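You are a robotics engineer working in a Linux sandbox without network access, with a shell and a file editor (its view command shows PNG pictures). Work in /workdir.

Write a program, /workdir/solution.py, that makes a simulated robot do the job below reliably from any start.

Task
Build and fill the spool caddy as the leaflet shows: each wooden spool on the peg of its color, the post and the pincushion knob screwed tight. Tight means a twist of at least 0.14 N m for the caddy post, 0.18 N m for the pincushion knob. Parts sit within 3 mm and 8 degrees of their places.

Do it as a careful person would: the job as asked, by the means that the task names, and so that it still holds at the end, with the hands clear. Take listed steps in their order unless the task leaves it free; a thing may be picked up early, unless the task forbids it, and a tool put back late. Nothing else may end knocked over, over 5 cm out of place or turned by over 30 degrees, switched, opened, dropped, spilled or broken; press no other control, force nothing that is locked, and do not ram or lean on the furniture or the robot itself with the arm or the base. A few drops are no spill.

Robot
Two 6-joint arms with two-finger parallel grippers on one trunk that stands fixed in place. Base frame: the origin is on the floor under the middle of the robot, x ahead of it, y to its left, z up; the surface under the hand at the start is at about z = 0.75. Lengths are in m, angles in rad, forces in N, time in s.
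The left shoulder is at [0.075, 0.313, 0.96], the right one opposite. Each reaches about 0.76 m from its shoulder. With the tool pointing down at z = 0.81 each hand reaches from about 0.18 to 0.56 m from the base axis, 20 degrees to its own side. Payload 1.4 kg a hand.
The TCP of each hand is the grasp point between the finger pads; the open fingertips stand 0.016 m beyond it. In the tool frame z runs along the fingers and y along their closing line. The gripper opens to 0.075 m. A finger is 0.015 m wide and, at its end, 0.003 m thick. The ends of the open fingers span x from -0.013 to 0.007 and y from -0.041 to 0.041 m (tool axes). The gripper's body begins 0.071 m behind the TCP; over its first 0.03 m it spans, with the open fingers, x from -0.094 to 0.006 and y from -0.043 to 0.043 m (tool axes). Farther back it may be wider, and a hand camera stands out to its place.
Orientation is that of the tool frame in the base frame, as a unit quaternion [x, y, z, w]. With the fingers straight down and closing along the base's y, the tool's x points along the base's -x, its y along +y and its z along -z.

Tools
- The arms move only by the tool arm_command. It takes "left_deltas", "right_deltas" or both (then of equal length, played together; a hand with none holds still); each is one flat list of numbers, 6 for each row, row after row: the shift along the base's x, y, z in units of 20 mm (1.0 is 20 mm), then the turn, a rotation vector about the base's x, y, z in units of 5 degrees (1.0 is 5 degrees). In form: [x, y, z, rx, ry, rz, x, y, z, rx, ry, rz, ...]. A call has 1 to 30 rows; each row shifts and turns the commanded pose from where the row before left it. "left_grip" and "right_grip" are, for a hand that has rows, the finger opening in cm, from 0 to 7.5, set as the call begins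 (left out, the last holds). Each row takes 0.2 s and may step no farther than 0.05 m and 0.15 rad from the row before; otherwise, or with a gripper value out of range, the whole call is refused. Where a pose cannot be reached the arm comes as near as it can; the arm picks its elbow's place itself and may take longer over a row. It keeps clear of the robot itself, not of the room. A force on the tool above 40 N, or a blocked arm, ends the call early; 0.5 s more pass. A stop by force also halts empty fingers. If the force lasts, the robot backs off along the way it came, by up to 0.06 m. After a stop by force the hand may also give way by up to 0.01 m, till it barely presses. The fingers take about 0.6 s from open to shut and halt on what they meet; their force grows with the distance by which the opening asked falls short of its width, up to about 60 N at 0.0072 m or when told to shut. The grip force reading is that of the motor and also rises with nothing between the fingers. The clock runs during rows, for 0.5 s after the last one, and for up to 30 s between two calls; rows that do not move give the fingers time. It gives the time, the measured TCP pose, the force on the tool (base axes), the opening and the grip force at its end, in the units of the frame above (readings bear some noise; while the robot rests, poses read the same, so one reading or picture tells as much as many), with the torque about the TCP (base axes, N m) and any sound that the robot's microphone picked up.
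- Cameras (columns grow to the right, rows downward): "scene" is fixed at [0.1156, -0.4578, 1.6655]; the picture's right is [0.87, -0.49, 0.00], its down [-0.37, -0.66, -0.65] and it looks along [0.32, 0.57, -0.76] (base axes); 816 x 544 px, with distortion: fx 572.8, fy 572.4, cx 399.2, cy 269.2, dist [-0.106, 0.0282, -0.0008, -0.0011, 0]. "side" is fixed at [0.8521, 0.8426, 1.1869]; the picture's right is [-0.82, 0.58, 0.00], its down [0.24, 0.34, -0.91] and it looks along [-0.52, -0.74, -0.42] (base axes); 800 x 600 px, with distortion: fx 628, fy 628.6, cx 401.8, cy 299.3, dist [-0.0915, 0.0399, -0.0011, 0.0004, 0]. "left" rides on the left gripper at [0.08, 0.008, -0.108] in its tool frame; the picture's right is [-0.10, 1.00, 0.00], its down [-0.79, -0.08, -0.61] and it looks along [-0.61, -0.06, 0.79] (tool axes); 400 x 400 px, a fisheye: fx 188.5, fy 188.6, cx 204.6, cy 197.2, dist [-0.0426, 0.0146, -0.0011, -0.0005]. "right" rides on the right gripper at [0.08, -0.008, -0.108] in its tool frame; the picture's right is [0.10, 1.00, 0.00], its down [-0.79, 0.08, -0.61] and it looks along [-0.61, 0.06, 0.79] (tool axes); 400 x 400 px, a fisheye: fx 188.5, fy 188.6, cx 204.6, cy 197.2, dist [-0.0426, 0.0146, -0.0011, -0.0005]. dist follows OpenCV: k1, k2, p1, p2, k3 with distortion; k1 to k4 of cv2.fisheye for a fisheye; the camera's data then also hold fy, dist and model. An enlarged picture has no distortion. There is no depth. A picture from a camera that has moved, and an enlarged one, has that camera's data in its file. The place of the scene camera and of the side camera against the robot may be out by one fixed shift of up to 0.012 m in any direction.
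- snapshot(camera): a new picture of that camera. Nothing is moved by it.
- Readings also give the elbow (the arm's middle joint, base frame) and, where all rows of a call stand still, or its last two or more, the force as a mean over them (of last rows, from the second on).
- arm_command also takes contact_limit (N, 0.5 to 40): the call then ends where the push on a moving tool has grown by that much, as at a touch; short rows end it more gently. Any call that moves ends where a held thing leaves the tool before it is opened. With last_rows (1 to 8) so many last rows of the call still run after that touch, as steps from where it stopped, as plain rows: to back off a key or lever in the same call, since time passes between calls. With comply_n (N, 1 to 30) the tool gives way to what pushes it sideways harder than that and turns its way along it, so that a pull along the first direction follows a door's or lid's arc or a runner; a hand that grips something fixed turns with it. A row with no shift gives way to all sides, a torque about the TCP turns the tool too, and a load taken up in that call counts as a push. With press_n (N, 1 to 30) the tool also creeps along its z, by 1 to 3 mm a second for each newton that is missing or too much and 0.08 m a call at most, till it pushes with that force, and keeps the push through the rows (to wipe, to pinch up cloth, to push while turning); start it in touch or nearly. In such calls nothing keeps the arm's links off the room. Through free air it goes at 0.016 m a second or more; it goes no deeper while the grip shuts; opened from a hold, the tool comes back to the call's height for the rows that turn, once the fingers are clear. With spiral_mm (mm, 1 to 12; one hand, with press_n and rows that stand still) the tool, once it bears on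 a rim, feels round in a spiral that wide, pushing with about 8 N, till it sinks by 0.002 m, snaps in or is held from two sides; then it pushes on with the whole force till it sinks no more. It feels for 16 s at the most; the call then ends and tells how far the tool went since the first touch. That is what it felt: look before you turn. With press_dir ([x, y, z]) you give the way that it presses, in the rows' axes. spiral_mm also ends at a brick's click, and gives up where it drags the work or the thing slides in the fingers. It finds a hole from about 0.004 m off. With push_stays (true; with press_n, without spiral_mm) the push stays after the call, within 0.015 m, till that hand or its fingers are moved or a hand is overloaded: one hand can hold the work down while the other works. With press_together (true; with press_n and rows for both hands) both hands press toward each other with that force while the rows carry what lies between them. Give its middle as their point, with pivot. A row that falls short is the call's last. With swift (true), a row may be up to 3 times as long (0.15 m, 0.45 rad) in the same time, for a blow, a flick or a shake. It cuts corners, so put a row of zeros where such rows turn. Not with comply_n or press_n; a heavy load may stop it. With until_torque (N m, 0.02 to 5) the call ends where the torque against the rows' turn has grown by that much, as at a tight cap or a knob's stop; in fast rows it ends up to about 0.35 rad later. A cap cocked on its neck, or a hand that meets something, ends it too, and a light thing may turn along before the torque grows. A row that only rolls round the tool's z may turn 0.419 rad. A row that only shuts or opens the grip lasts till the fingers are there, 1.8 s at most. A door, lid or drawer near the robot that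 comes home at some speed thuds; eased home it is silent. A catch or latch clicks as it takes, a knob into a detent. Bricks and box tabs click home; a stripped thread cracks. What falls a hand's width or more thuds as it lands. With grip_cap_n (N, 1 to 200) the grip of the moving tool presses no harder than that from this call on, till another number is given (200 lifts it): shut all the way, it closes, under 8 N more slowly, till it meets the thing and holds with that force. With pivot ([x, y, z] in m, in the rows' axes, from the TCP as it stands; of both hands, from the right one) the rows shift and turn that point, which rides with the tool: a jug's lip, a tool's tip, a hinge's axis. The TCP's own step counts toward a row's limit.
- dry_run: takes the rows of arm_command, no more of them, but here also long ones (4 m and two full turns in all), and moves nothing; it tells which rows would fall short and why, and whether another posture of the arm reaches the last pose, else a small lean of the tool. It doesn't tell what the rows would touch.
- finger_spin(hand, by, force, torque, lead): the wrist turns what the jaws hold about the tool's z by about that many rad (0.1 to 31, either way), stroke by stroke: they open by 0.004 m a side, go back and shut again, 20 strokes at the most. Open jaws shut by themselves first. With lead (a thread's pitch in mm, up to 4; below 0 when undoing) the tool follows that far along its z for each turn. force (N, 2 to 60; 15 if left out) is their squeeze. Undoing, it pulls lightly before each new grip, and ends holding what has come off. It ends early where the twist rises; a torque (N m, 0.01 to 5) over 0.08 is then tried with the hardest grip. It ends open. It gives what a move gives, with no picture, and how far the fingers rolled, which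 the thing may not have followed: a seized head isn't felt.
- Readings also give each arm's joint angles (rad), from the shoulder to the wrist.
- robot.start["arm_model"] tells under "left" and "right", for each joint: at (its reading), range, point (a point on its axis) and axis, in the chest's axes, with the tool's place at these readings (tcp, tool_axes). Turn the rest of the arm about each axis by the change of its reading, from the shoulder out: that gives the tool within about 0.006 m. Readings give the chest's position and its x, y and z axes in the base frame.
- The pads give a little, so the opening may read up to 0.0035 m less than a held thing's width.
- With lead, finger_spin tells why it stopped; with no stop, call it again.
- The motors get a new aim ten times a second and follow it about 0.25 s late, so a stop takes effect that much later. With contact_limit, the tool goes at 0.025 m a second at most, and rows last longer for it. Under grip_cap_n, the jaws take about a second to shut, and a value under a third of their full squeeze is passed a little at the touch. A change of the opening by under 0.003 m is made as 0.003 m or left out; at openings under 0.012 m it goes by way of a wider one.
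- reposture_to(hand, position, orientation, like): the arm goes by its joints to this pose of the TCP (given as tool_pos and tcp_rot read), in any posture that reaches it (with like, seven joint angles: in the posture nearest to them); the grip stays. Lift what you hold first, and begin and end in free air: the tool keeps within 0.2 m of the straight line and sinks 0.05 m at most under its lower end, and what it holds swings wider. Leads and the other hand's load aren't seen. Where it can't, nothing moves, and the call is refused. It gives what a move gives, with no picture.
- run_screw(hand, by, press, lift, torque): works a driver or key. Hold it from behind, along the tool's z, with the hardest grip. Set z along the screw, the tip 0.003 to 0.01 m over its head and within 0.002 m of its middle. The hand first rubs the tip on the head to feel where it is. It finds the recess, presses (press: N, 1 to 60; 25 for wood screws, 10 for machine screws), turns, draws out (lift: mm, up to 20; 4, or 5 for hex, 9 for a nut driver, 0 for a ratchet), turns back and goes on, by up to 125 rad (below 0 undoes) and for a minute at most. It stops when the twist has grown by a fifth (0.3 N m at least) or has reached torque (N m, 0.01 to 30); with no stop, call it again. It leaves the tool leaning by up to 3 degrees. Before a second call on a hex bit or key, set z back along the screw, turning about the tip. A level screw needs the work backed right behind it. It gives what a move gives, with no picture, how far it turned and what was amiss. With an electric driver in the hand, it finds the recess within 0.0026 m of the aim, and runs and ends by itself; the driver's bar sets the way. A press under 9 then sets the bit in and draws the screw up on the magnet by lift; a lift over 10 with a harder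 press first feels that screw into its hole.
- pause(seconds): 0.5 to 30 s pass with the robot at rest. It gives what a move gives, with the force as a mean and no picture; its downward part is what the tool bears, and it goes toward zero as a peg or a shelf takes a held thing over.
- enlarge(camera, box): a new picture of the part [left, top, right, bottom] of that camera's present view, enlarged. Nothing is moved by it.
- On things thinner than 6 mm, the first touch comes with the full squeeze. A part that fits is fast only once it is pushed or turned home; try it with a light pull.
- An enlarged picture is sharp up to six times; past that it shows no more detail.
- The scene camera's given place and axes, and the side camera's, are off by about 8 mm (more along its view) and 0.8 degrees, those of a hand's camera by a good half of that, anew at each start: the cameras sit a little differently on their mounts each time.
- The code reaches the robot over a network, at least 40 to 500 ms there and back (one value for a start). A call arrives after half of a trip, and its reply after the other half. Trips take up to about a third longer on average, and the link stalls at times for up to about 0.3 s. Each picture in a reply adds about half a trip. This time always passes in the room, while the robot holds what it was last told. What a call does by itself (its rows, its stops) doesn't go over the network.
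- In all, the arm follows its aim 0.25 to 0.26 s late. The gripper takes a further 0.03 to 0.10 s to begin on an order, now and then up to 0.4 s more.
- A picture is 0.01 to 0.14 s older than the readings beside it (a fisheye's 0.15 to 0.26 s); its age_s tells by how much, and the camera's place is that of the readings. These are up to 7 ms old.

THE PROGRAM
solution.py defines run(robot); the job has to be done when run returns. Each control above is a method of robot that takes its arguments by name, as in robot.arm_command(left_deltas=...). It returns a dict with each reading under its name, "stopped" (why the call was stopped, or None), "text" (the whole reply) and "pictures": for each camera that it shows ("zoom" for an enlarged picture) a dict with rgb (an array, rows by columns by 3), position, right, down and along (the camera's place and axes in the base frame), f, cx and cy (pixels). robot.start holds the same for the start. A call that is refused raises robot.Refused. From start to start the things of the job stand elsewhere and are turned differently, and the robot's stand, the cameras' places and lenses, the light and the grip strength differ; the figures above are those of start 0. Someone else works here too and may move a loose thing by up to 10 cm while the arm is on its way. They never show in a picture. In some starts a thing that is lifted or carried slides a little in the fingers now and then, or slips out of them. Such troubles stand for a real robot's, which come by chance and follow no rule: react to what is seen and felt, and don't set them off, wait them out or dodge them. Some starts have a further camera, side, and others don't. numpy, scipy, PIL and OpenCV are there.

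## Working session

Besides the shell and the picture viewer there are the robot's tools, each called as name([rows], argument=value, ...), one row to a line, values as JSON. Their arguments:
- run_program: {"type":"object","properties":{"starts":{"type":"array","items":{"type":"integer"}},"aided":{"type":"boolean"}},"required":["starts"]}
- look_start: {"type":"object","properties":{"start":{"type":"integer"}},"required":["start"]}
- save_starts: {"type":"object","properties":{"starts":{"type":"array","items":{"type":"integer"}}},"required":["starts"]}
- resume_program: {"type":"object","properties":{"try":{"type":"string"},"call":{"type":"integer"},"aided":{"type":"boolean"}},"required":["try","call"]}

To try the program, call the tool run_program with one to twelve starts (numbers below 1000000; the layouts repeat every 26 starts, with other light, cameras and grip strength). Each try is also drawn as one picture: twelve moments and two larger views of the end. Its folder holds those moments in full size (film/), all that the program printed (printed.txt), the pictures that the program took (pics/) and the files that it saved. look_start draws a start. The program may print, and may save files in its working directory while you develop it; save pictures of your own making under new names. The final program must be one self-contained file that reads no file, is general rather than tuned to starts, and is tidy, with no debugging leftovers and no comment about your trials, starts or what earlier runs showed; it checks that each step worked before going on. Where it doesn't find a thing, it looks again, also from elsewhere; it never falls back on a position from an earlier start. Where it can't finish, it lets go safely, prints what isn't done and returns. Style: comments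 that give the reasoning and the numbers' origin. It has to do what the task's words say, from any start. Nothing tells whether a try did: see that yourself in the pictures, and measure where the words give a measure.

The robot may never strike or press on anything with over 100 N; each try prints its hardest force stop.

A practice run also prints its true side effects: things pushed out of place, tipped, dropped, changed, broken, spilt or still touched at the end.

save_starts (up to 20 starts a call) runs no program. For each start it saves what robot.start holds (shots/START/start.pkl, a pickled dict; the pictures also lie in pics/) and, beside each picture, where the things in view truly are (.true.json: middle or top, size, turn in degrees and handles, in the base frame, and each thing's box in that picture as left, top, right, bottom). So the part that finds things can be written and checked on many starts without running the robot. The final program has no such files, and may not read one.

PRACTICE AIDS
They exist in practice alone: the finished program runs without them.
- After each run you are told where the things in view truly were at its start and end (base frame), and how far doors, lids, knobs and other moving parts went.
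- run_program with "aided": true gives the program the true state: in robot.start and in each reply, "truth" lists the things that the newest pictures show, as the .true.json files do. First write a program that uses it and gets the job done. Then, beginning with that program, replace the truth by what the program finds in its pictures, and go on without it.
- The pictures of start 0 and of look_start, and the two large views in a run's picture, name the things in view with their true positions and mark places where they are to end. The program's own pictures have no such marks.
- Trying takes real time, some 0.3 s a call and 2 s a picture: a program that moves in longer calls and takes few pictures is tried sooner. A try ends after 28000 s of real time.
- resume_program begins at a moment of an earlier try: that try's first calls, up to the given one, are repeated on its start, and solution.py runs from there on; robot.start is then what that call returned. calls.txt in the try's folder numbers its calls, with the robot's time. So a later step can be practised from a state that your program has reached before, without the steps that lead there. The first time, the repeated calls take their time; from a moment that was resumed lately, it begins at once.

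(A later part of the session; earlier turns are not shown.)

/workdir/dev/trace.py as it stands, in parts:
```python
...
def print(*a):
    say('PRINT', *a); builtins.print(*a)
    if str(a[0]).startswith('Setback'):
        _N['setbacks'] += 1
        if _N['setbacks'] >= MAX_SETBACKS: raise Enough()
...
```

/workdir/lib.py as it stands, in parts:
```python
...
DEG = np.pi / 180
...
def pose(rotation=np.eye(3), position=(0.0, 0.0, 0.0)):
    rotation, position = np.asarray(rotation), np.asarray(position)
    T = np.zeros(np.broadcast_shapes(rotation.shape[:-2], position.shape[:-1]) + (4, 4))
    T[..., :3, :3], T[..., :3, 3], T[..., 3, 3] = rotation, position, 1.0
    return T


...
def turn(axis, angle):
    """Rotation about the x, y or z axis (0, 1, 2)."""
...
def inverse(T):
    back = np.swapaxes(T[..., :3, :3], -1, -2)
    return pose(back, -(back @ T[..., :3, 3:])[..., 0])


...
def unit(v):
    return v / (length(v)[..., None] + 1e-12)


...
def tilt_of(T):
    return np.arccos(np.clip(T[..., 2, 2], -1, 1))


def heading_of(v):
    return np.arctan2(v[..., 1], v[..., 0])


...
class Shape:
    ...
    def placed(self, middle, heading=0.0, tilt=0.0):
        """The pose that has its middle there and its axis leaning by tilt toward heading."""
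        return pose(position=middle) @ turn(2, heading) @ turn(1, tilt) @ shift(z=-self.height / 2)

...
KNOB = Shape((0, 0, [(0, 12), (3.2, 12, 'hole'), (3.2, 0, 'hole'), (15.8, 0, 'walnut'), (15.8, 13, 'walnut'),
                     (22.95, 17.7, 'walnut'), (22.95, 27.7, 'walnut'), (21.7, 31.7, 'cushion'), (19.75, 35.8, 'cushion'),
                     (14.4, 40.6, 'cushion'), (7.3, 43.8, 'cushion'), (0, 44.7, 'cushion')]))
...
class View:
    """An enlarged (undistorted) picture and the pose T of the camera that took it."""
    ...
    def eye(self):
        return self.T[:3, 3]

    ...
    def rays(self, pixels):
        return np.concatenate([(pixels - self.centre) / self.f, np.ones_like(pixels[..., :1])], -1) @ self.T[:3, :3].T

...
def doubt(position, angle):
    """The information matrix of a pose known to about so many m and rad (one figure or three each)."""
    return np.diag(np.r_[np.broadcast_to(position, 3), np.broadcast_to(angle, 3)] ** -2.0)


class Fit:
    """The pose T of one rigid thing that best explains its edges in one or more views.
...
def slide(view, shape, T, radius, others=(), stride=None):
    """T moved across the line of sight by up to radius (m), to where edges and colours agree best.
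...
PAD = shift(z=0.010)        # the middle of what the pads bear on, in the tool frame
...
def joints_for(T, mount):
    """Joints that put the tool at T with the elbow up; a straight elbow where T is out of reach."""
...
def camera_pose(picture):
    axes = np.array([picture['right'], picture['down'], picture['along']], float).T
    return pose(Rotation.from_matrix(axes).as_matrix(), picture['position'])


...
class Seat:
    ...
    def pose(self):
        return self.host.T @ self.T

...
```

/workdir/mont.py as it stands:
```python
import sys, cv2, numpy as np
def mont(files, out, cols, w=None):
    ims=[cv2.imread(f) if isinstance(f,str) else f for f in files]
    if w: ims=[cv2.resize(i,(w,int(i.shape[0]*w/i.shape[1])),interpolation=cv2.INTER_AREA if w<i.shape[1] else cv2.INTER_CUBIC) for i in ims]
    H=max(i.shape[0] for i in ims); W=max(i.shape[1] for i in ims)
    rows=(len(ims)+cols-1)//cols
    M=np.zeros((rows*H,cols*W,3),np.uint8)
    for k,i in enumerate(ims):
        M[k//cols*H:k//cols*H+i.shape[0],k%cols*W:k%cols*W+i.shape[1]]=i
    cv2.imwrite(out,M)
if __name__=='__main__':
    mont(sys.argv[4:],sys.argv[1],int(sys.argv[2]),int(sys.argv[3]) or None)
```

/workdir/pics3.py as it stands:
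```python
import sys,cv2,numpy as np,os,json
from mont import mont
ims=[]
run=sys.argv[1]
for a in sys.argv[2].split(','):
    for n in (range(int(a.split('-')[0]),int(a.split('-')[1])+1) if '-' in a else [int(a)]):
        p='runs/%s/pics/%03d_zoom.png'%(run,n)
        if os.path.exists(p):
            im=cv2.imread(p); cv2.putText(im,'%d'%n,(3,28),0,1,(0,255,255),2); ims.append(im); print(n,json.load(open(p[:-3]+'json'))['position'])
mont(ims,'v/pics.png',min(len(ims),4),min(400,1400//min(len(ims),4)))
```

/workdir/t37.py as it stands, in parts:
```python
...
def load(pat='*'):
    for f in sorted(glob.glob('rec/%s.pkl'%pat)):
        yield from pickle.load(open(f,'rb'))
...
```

View /workdir/v/pics.png

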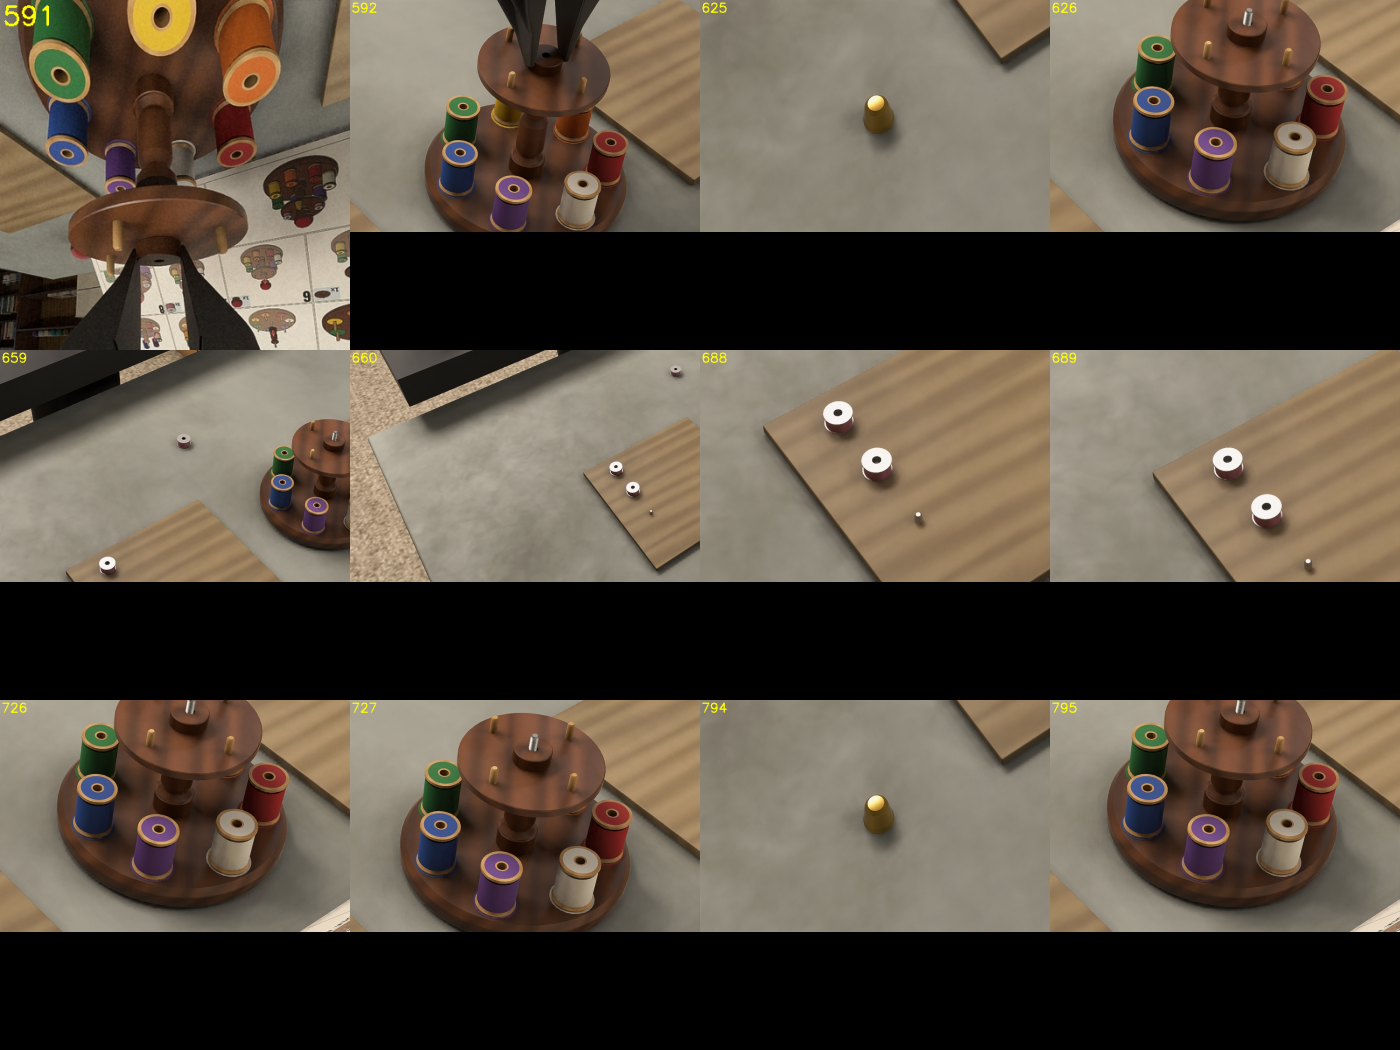

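```bash
cd /workdir && python3 - <<'EOF'
import glob,json,numpy as np
out=[]
for p in glob.glob('runs/039_start400/pics/*_zoom.json'):
    j=json.load(open(p)); n=int(p.split('/')[-1].split('_')[0]); P=np.array(j['position'])
    if np.linalg.norm(P-[0.745,-0.172,0.772])<0.22: out.append((n,P.round(3).tolist(),np.round(j['along'],2).tolist()))
for o in sorted(out): print(o)
open('/tmp/ns','w').write(','.join(str(o[0]) for o in sorted(out)[:16]))
EOF
python3 pics3.py 039_start400 $(cat /tmp/ns) >/dev/null
```

```text
(615, [0.615, -0.205, 0.82], [0.97, 0.25, 0.05])
(644, [0.628, -0.206, 0.809], [0.96, 0.24, 0.12])
(675, [0.616, -0.202, 0.81], [0.97, 0.24, 0.07])
(679, [0.624, -0.204, 0.805], [0.96, 0.24, 0.1])
(710, [0.613, -0.199, 0.808], [0.97, 0.25, 0.04])
(714, [0.62, -0.198, 0.802], [0.96, 0.25, 0.09])
(744, [0.628, -0.212, 0.809], [0.91, 0.4, 0.12])
(774, [0.626, -0.207, 0.809], [0.91, 0.41, 0.09])
(778, [0.634, -0.21, 0.809], [0.91, 0.41, 0.12])
(782, [0.626, -0.212, 0.807], [0.91, 0.4, 0.11])
(820, [0.627, -0.203, 0.81], [0.91, 0.41, 0.09])
(835, [0.624, -0.205, 0.805], [0.91, 0.4, 0.08])
(839, [0.627, -0.207, 0.816], [0.91, 0.41, 0.08])
(852, [0.631, -0.204, 0.806], [0.9, 0.41, 0.14])
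(883, [0.626, -0.202, 0.811], [0.91, 0.41, 0.08])
(887, [0.63, -0.203, 0.807], [0.91, 0.41, 0.11])
(891, [0.624, -0.205, 0.807], [0.91, 0.41, 0.07])
```

View /workdir/v/pics.png

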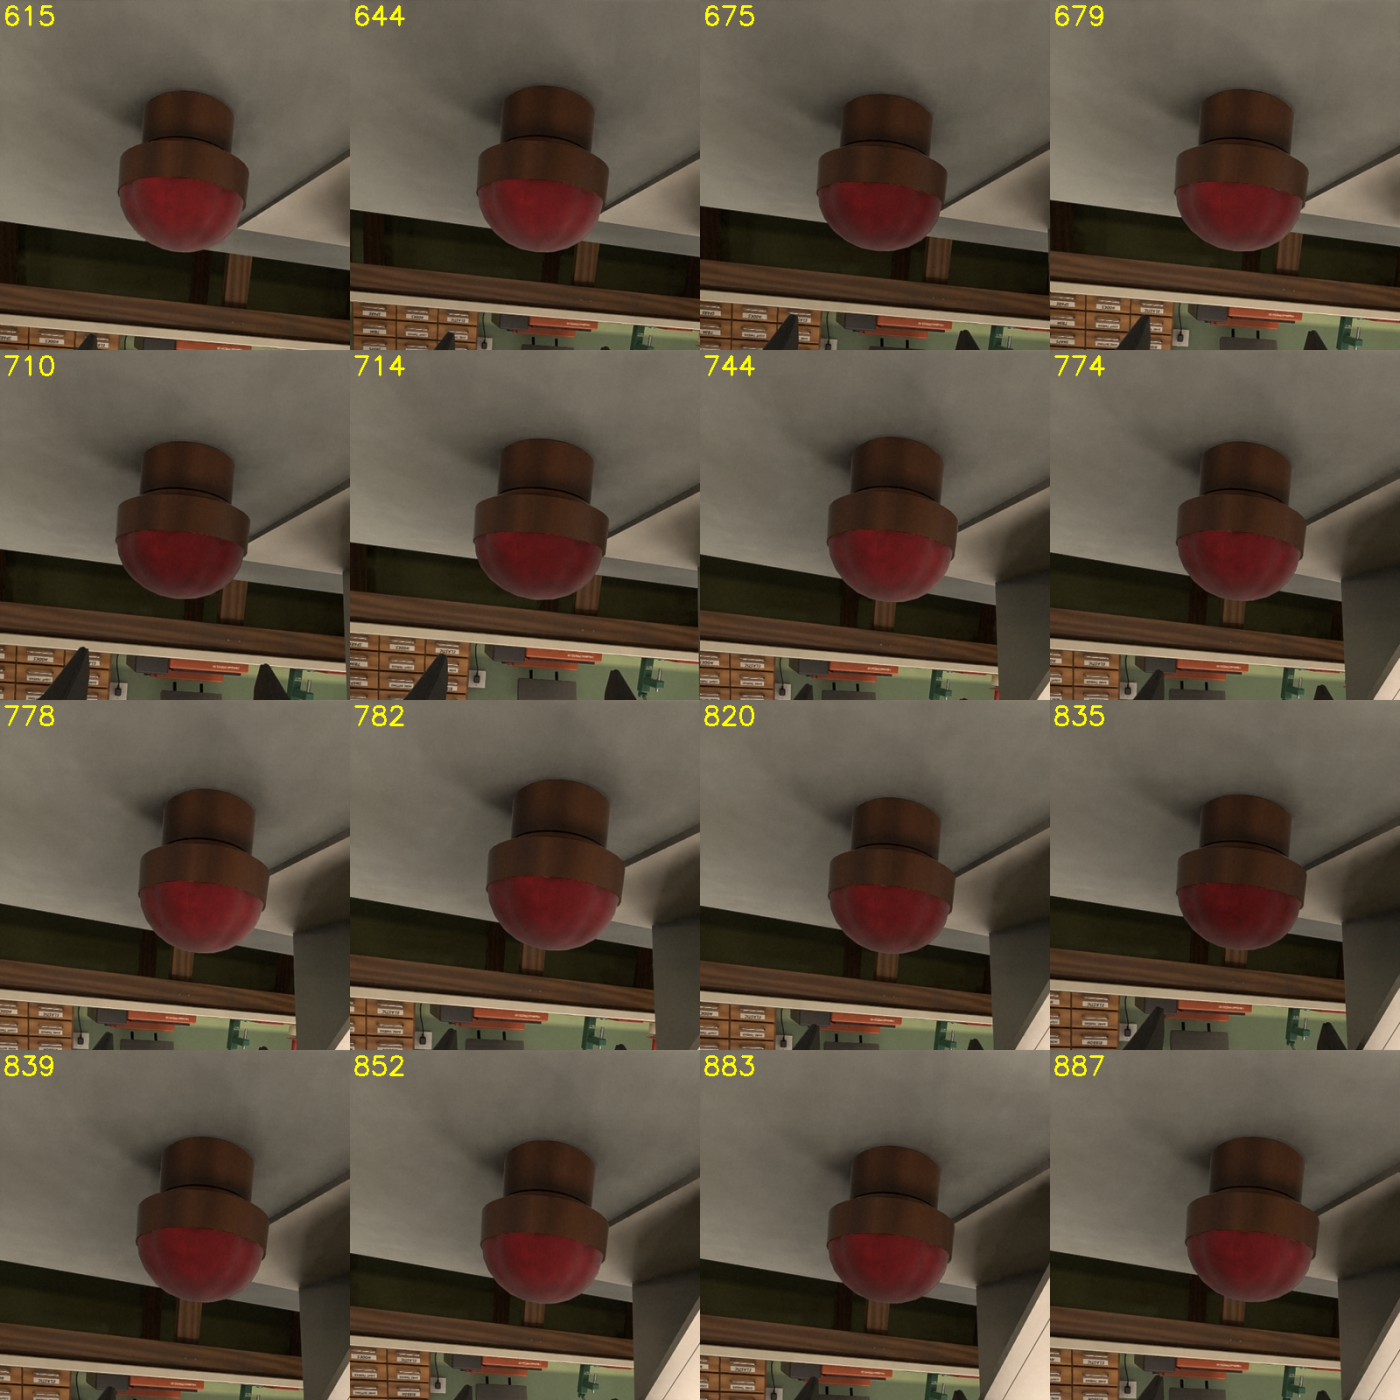

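```bash
cd /workdir && cat > t95.py <<'EOF'
import json,cv2,numpy as np
from lib import *
from PIL import Image
np.set_printoptions(precision=1,suppress=True,linewidth=200)
d='runs/039_start400/pics/'
j0=json.load(open(d+'000_right.json')); print(j0)
cam=np.eye(4); cam[:3,:3]=np.array([[0.10,1,0],[-0.79,0.08,-0.61],[-0.61,0.06,0.79]]).T; cam[:3,:3]=Rotation.from_matrix(cam[:3,:3]).as_matrix(); cam[:3,3]=[0.08,-0.008,-0.108]
for n in (615,644,675,679,710,714,744,774,778,782,820,835,839,852,883,887,891):
    j=json.load(open(d+'%d_zoom.json'%n)); j['rgb']=np.array(Image.open(d+'%d_zoom.png'%n).convert('RGB'))
    T=camera_pose(j); v=View(j,T)
    tool=T@inverse(cam); q=joints_for(tool,np.array([0.06,-0.3,0.96]))
    near=v.eye+0.135*unit(v.rays(v.size*np.array([0.53,0.48])))
    G,_=slide(v,KNOB,KNOB.placed(near,0,0),0.015)
    f=Fit([(v,KNOB)],G,doubt(0.02,0.15),reaches=(20,14,10,6,4,2.5,2))
    rel=inverse(tool)@f.T
    print(n,'sup %.2f'%f.support,'foot',f.T[:3,3]*1e3,'tilt %.1f'%(tilt_of(f.T)/DEG),'pad',(tool@PAD)[:3,3]*1e3,'pitch %.0f'%(np.arctan2(-tool[2,0],-tool[2,2])/DEG),'pad in knob frame',(turn(2,-heading_of(tool[:3,2]))@pose(position=-f.T[:3,3])@tool@PAD)[:3,3]*1e3,'q',q*100)
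EOF
OMP_NUM_THREADS=1 python3 t95.py | sed 's/  */ /g; s/\[ /[/g; s/ \]/]/g'; sed -n 135,188p src/55_world.py; sed -n 20,41p src/45_calibration.py
```

```text
{'position': [0.198, -0.4502, 1.1239], 'right': [-0.0914, 0.9958, -0.008], 'down': [0.7888, 0.0772, 0.6097], 'along': [0.6078, 0.0495, -0.7925], 'f': 188.5, 'cx': 204.6, 'cy': 197.2, 'fy': 188.6, 'dist': [-0.0426, 0.0146, -0.0011, -0.0005], 'model': 'fisheye', 'age_s': 0.209}
615 sup 0.77 foot [751.7 -182.1 734.3] tilt 6.6 pad [753.5 -170.8 818.5] pitch 55 pad in knob frame [3.5 10.9 84.1] q [19.7 130.3 -93.1 23.3 -4.2 -4.5]
644 sup 0.74 foot [752.9 -181.9 733.7] tilt 6.3 pad [766.8 -171.9 817.4] pitch 59 pad in knob frame [15.3 8. 83.6] q [19.2 133.1 -93.1 13.4 -4. -4.3]
675 sup 0.22 foot [735.9 -179.2 746.8] tilt 6.1 pad [755.1 -167.9 810.7] pitch 57 pad in knob frame [20.6 8.5 64.] q [20.3 130.6 -89.1 16.9 -5.1 -4.]
679 sup 0.76 foot [754.1 -178.6 733.6] tilt 6.2 pad [762.2 -169.8 810.4] pitch 58 pad in knob frame [9.3 7.6 76.8] q [19.7 133. -91.6 14.2 -4.4 -4.3]
710 sup 0.26 foot [737.5 -173.3 743.8] tilt 3.0 pad [752. -164.9 805.3] pitch 55 pad in knob frame [15.5 6.2 61.5] q [20.8 132.2 -91.9 20.4 -5.2 -3.8]
714 sup 0.73 foot [752.2 -172.6 733.7] tilt 6.1 pad [758.7 -164.4 806.7] pitch 58 pad in knob frame [7.5 7.2 73.] q [20.7 131.9 -88.1 12.2 -5.3 -4.]
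744 sup 0.67 foot [748.7 -168.2 733.3] tilt 5.9 pad [758.5 -154.8 817.6] pitch 60 pad in knob frame [13.5 9.6 84.3] q [18.2 129. -84.8 9.3 12.3 -12.3]
774 sup 0.71 foot [750.9 -162.8 733.8] tilt 5.7 pad [756.5 -149.7 813.] pitch 58 pad in knob frame [9.5 10.5 79.1] q [19.1 133.1 -94. 17.9 11.7 -12.6]
778 sup 0.66 foot [752.6 -162.8 733.3] tilt 6.0 pad [764.4 -152.7 817.1] pitch 59 pad in knob frame [14.4 5.7 83.8] q [18.4 135.1 -97.2 16. 12.4 -12.8]
782 sup 0.67 foot [748. -163.2 733.2] tilt 5.7 pad [757.2 -154.9 815.] pitch 59 pad in knob frame [11.4 5. 81.8] q [18.3 129.2 -84.8 9.9 12.3 -12.7]
820 sup 0.73 foot [753.7 -160. 733.5] tilt 5.7 pad [757.9 -145.8 813.6] pitch 58 pad in knob frame [8.6 12.1 80.1] q [19.8 134.9 -97.6 19.5 11. -12.4]
835 sup 0.25 foot [741.7 -163.5 742.4] tilt 3.8 pad [754.9 -147.8 808.] pitch 57 pad in knob frame [17.6 10.6 65.6] q [19.6 133.6 -93.4 17.6 11.1 -12.]
839 sup 0.65 foot [754. -160.1 733.9] tilt 5.8 pad [758.1 -149.5 818.4] pitch 57 pad in knob frame [7.4 8.7 84.6] q [19.1 135. -100.5 23.1 11.6 -12.4]
852 sup 0.73 foot [748.7 -161.4 732.8] tilt 5.9 pad [760.5 -145.7 817.8] pitch 61 pad in knob frame [16.3 10.9 85.] q [19.4 130.1 -85.4 6.7 12.4 -12.]
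883 sup 0.70 foot [751. -156.3 733.7] tilt 6.0 pad [756.8 -144.4 814.9] pitch 57 pad in knob frame [9.3 9.4 81.2] q [20. 134.4 -97.3 20.1 11.1 -12.3]
887 sup 0.67 foot [752.2 -156.2 733.6] tilt 5.9 pad [760.8 -145.9 814.2] pitch 59 pad in knob frame [11.5 6.9 80.6] q [19.5 135. -96.7 16.6 11.5 -11.9]
891 sup 0.68 foot [752.3 -155.6 733.8] tilt 5.7 pad [754.9 -147.2 808.3] pitch 57 pad in knob frame [5.3 7.1 74.5] q [19.7 134.9 -96.8 20.5 11.1 -12.6]
    def riding(self, host):
        """The host and all that is seated on it."""
        return [host] + [rider for part in self.parts if part.seat and part.seat.host is host for rider in self.riding(part)]

    def follow(self, host, T):
        """Takes in that the base or the tier is now at T; the tier turns on its own, but shifts with the base."""
        move, spin = pose(position=(T - host.T)[:3, 3] * [1, 1, 0]), about(host.T[:3, 3], turn(2, yaw_of(T) - yaw_of(host.T)))
        for thing in self.riding(self.base):
            thing.T = move @ (spin if thing in self.riding(host) else np.eye(4)) @ thing.T

    def ground(self, points):
        """Height of the table, board or base under these points."""
        heights = np.full(points.shape[:-1], TABLE)
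        for board, half in self.boards:
            heights[np.abs((points - board[:3, 3]) @ board[:3, :2]).max(-1) < half] = TABLE + BOARD_HEIGHT
        heights[length((points - self.base.T[:3, 3])[..., :2]) < 0.084] = TABLE + 0.02
        return heights

    def aloft(self, kind, T):
        """Whether a part at T is clear of the ground."""
        rims = carry(T, kind.shape.rims)
        return (rims[:, 2] - self.ground(rims)).min() > 3 * MM

    def solids(self, *without):
        """All that a hand has to miss. Tops count 1 mm low, since a fingertip may graze them."""
        solids = [(shift(z=TABLE - 0.501), (2.0, 2.0, 0.5)),
                  (shift(z=TABLE), (0.15, 0.5, 0.24)),      # the beam that the arms stand on
                  (shift(y=1.2), (2.0, 0.5, 2.0)), (shift(y=-1.2), (2.0, 0.5, 2.0))]        # furniture beside the table
        solids += [(shift(0.06, y, TABLE), (0.15, 0.105)) for y in (-0.3, 0.3)]        # the robot keeps its hands this far from its shoulders
        for board, half in self.boards:
            solids.append((board, (half, half, BOARD_HEIGHT - MM)))
            # The pins are too small to be told from afar, so all four sides are taken to have them.
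            solids += [(board @ turn(2, side * np.pi / 2) @ pin, (0.003, 0.006)) for side in range(4) for pin in BOARD_PINS if half > 0.1]
        if self.leaflet is not None:
            solids.append((self.leaflet @ SHEET @ shift(z=-0.01), SHEET_HALF + [0.002, 0.002, 0.011]))
            solids.append((self.leaflet @ SHEET @ shift(z=-0.1), (0.15, 0.16, 0.1)))        # its props
        return solids + [solid for thing in self.things(*without) for solid in solids_of(thing.kind, thing.T)]

    def settled(self, kind, T, eye):
        """A part's measured pose, put right by what is known: it stands straight and on the ground."""
        shape, axis = kind.shape, T[:3, 2] * (-1 if kind.either_end and T[2, 2] < 0 else 1)
        tilt, middle = np.arccos(np.clip(axis[2], -1, 1)), shape.middle(T)
        T = shape.placed(middle, yaw_of(T)) if tilt < 7 * DEG else shape.placed(middle, heading_of(axis), tilt)
        rims, (distance, height) = carry(T, shape.rims), (length(eye - middle), (eye - middle)[2])
        # One picture tells the distance to about 1 % from close by and 4 % from a metre off, and a camera's
        # height is known to 1.5 mm. Each gives way in its measure.
        unsure = (0.006 + 0.03 * distance) * height
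        share = unsure ** 2 / (unsure ** 2 + (1.5 * MM) ** 2)
        for ground, deeper in (self.ground(rims), 0.0), (self.ground(middle), 0.015):
            above = (rims[:, 2] - ground).min()
            if max(above, -above - deeper) < 3 * MM + 0.04 * height:
                along = lowered(pose(position=middle), eye, above)[:3, 3] - middle
                return pose(position=share * along - (1 - share) * above * UP) @ T
        return T
    size = 1e-3 * np.r_[25, 25, 2, 20, np.tile(np.r_[     # the base: x, y, z, yaw; then for each arm:
        12, 15, 12, 50, 40, 60,             # offsets
        0, 0.4, 0.7, 1.5, 4, 1,             # sag, for each N m
        0.3, 0.3, 0.3, 5, 5, 5,             # the camera's place, beyond what the fingers showed
        8, 4, 4, 5, 8, 0], 2)]              # the arm's stand, which leans back by about 20 mrad

    def adopt(x):
        x = x * size
        for arm, own, camera in zip(arms, x[4:].reshape(2, 4, 6), cameras):
            arm.offset, arm.sag = own[0], USUAL_SAG + own[1]
            arm.camera = inverse(nudged(np.eye(4), own[2])) @ camera
            arm.askew = nudged(pose(position=arm.mount) @ turn(1, -0.02), own[3]) @ pose(position=-arm.mount)
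        return shift(*(base[:3, 3] + x[:3])) @ turn(2, yaw_of(base) + x[3])

    def misfit(x):
        T = adopt(x)
        errors = [(weight @ between(arm.true(q) @ arm.camera @ seen, T)[..., None]).ravel()
                  for arm, (q, seen, weight) in zip(arms, sightings)]
        return np.concatenate(errors + [x])

    rough = least_squares(misfit, np.zeros(len(size))).x
    return adopt(least_squares(misfit, rough, loss='soft_l1', f_scale=2.0).x)
```

```bash
cd /workdir && cmp solution.py runs/039_start400/solution.py && echo same && wc -l solution.py && ls runs | tail -15 && sed -n 1,60p solution.py
```

```text
same
2495 solution.py
037_start170
037_start175
038_start160
039_start400
039_start401
039_start402
039_start403
039_start404
039_start405
039_start406
039_start407
039_start408
039_start409
039_start410
039_start411
"""Builds and fills the spool caddy in the leaflet's order.

The arms' readings are centimetres and degrees off, and the bores leave half a millimetre. So both arms and
all cameras first take their bearings from the caddy's base, and each part is then measured against its peg
in one and the same picture. Parts are found by colour and measured by fitting their outlines to the
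pictures' edges. A part that lies badly or too far out is first set down where it can be taken anew. Post
and knob are turned until the caddy, pressed onto the table, turns with them. Each step is checked; after a
mishap the hands are emptied, the table is looked over again, and the step is planned anew.
"""

from contextlib import suppress
from dataclasses import dataclass, replace
from functools import cached_property
from itertools import combinations_with_replacement, islice, product

import cv2
import numpy as np
from scipy.optimize import least_squares
from scipy.spatial.transform import Rotation

MM = 0.001
DEG = np.pi / 180
UP = np.array([0.0, 0.0, 1.0])
TABLE = 0.75        # height of the table top, from the task


class Trouble(Exception):
    """A step did not work out; the caller looks again and retries, or gives up."""


# ---------------------------------------------------------------------------------------------
# Poses: 4 x 4 matrices in the robot's base frame. Most helpers also take stacks of them.
# ---------------------------------------------------------------------------------------------

def pose(rotation=np.eye(3), position=(0.0, 0.0, 0.0)):
    rotation, position = np.asarray(rotation), np.asarray(position)
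    T = np.zeros(np.broadcast_shapes(rotation.shape[:-2], position.shape[:-1]) + (4, 4))
    T[..., :3, :3], T[..., :3, 3], T[..., 3, 3] = rotation, position, 1.0
    return T


def shift(x=0.0, y=0.0, z=0.0):
    return pose(position=np.stack(np.broadcast_arrays(x, y, z), -1))


def turn(axis, angle):
    """Rotation about the x, y or z axis (0, 1, 2)."""
    T = pose(position=np.zeros(np.shape(angle) + (3,)))
    i, j = (axis + 1) % 3, (axis + 2) % 3
    T[..., i, i] = T[..., j, j] = np.cos(angle)
    T[..., j, i], T[..., i, j] = np.sin(angle), -np.sin(angle)
    return T


def inverse(T):
    back = np.swapaxes(T[..., :3, :3], -1, -2)
    return pose(back, -(back @ T[..., :3, 3:])[..., 0])


def carry(T, points):
```

```bash
cd /workdir && cat runs/039_start400/printed.txt | head -80; ls runs/039_start400; grep -n "open(\|imwrite\|pickle\|truth\|import " solution.py
```

```text
Setback: the right hand has no clear way.
Setback: the left arm was stopped: it cannot go on that way.
Setback: no hand can get at the pincushion knob.
Setback: no hand can get at the pincushion knob.
Setback: no hand can get at the pincushion knob.
Setback: the fingers missed the pincushion knob.
Setback: the fingers missed the pincushion knob.
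Setback: the fingers missed the pincushion knob.
Setback: the fingers missed the pincushion knob.
Setback: the fingers missed the pincushion knob.
Setback: no hand can get at the pincushion knob.
Setback: no hand can get at the pincushion knob.
Setback: no hand can get at the pincushion knob.
Setback: the fingers missed the pincushion knob.
Setback: the fingers missed the pincushion knob.
Setback: no hand can get at the pincushion knob.
Setback: no hand can get at the pincushion knob.
Setback: no hand can get at the pincushion knob.
Setback: no hand can get at the pincushion knob.
Setback: no hand can get at the pincushion knob.
Setback: no hand can get at the pincushion knob.
Setback: no hand can get at the pincushion knob.
Setback: no hand can get at the pincushion knob.
Setback: no hand can get at the pincushion knob.
Setback: no hand can get at the pincushion knob.
Setback: no hand can get at the pincushion knob.
Setback: no hand can get at the pincushion knob.
Setback: no hand can get at the pincushion knob.
Setback: no hand can get at the pincushion knob.
Setback: no hand can get at the pincushion knob.
Setback: no hand can get at the pincushion knob.
Setback: the pincushion knob is not to be found.
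Setback: no hand can get at the pincushion knob.
Setback: no hand can get at the pincushion knob.
Not done: pincushion knob.
calls.txt
film
film.png
pics
printed.txt
solution.py
11:from contextlib import suppress
12:from dataclasses import dataclass, replace
13:from functools import cached_property
14:from itertools import combinations_with_replacement, islice, product
16:import cv2
17:import numpy as np
18:from scipy.optimize import least_squares
19:from scipy.spatial.transform import Rotation
```

```bash
cd /workdir && ls runs/039_start402/film | head -30; python3 - <<'E'
from PIL import Image
import glob
for s in (401,402):
    print(Image.open(f'runs/039_start{s}/film.png').size)
    for f in sorted(glob.glob(f'runs/039_start{s}/film/*'))[-4:]:
        try: print(f, Image.open(f).size)
        except Exception as e: print(f)
E
cat t94.py | head -60
```

```text
00_0s.png
01_55s.png
02_107s.png
03_197s.png
04_314s.png
05_494s.png
06_677s.png
07_880s.png
08_1086s.png
09_1336s.png
10_1668s.png
11_1970s.png
(1280, 1000)
runs/039_start401/film/08_939s.png (640, 400)
runs/039_start401/film/09_1097s.png (640, 400)
runs/039_start401/film/10_1358s.png (640, 400)
runs/039_start401/film/11_1579s.png (640, 400)
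(1280, 1000)
runs/039_start402/film/08_1086s.png (640, 400)
runs/039_start402/film/09_1336s.png (640, 400)
runs/039_start402/film/10_1668s.png (640, 400)
runs/039_start402/film/11_1970s.png (640, 400)
import numpy as np
# base x y yaw | green white red purple yellow blue orange | tier x y yaw | bobbins, thimble   (mm)
D={401:'532 51 -84|594 29 485 97 466 43 540 116 553 -11 587 85 497 -5|532 50 -84|562 26 557 81 502 74 508 20',
402:'517 299 -47|580 318 451 309 469 254 483 356 571 262 541 360 521 233|516 299 -138|555 296 518 337 478 300 513 259',
403:'543 190 -96|600 156 507 245 478 196 564 252 552 125 605 212 497 143|544 190 -96|568 160 519 220 573 214 513 165',
404:'549 -23 -87|609 -48 505 26 483 -26 560 41 567 -86 606 9 511 -76|548 -23 -87|577 -49 574 6 519 3 523 -51',
405:'522 119 -91|580 89 482 171 456 121 537 183 535 55 581 146 480 69|522 120 178|495 147 548 91 550 146 493 92',
406:'525 142 -92|583 111 486 195 459 144 542 205 537 77 585 168 481 92|525 141 -1|553 168 498 169 552 114 498 115',
407:'541 72 -94|599 39 504 126 476 77 561 135 551 7 602 96 497 24|542 72 86|517 101 567 43 571 97 513 46',
408:'543 180 -88|603 154 500 231 477 178 555 244 560 116 601 210 504 127|543 180 -177|572 154 569 209 515 206 517 151',
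409:'505 145 3|531 205 456 102 508 79 440 156 569 162 474 202 558 106|505 145 2|532 173 477 171 480 116 533 119',
410:'529 96 -94|585 63 491 150 463 101 548 158 538 31 589 120 484 48|528 95 -5|504 125 553 66 558 120 499 71',
411:'528 -116 -93|586 -148 491 -63 463 -113 547 -52 539 -181 589 -91 485 -166|529 -116 87|502 -87 554 -145 557 -91 500 -142'}
np.set_printoptions(precision=1,suppress=True)
import lib
for k,v in D.items():
    b,s,t,p=[np.array(x.split(),float) for x in v.split('|')]
    s=s.reshape(-1,2); p=p.reshape(-1,2)
    R=lib.turn(2,np.radians(b[2]))[:2,:2]
    best=min((np.linalg.norm(s-b[:2]-np.array([lib.PEGS[c] for c in 'green white red purple yellow blue orange'.split()])@(R@lib.turn(2,q*np.pi/2)[:2,:2]).T,axis=1).max(),q) for q in range(4))
    a=np.radians(t[2]+45+90*np.arange(4)); pins=t[:2]+39*np.c_[np.cos(a),np.sin(a)]
    print(k,'spools max %.1f (q %d)'%best,'tier %.1f mm %.0f deg'%(np.linalg.norm(t[:2]-b[:2]),(t[2]-b[2]+45)%90-45),'bobbins+thimble',np.linalg.norm(p[:,None]-pins,axis=2).min(1))
```

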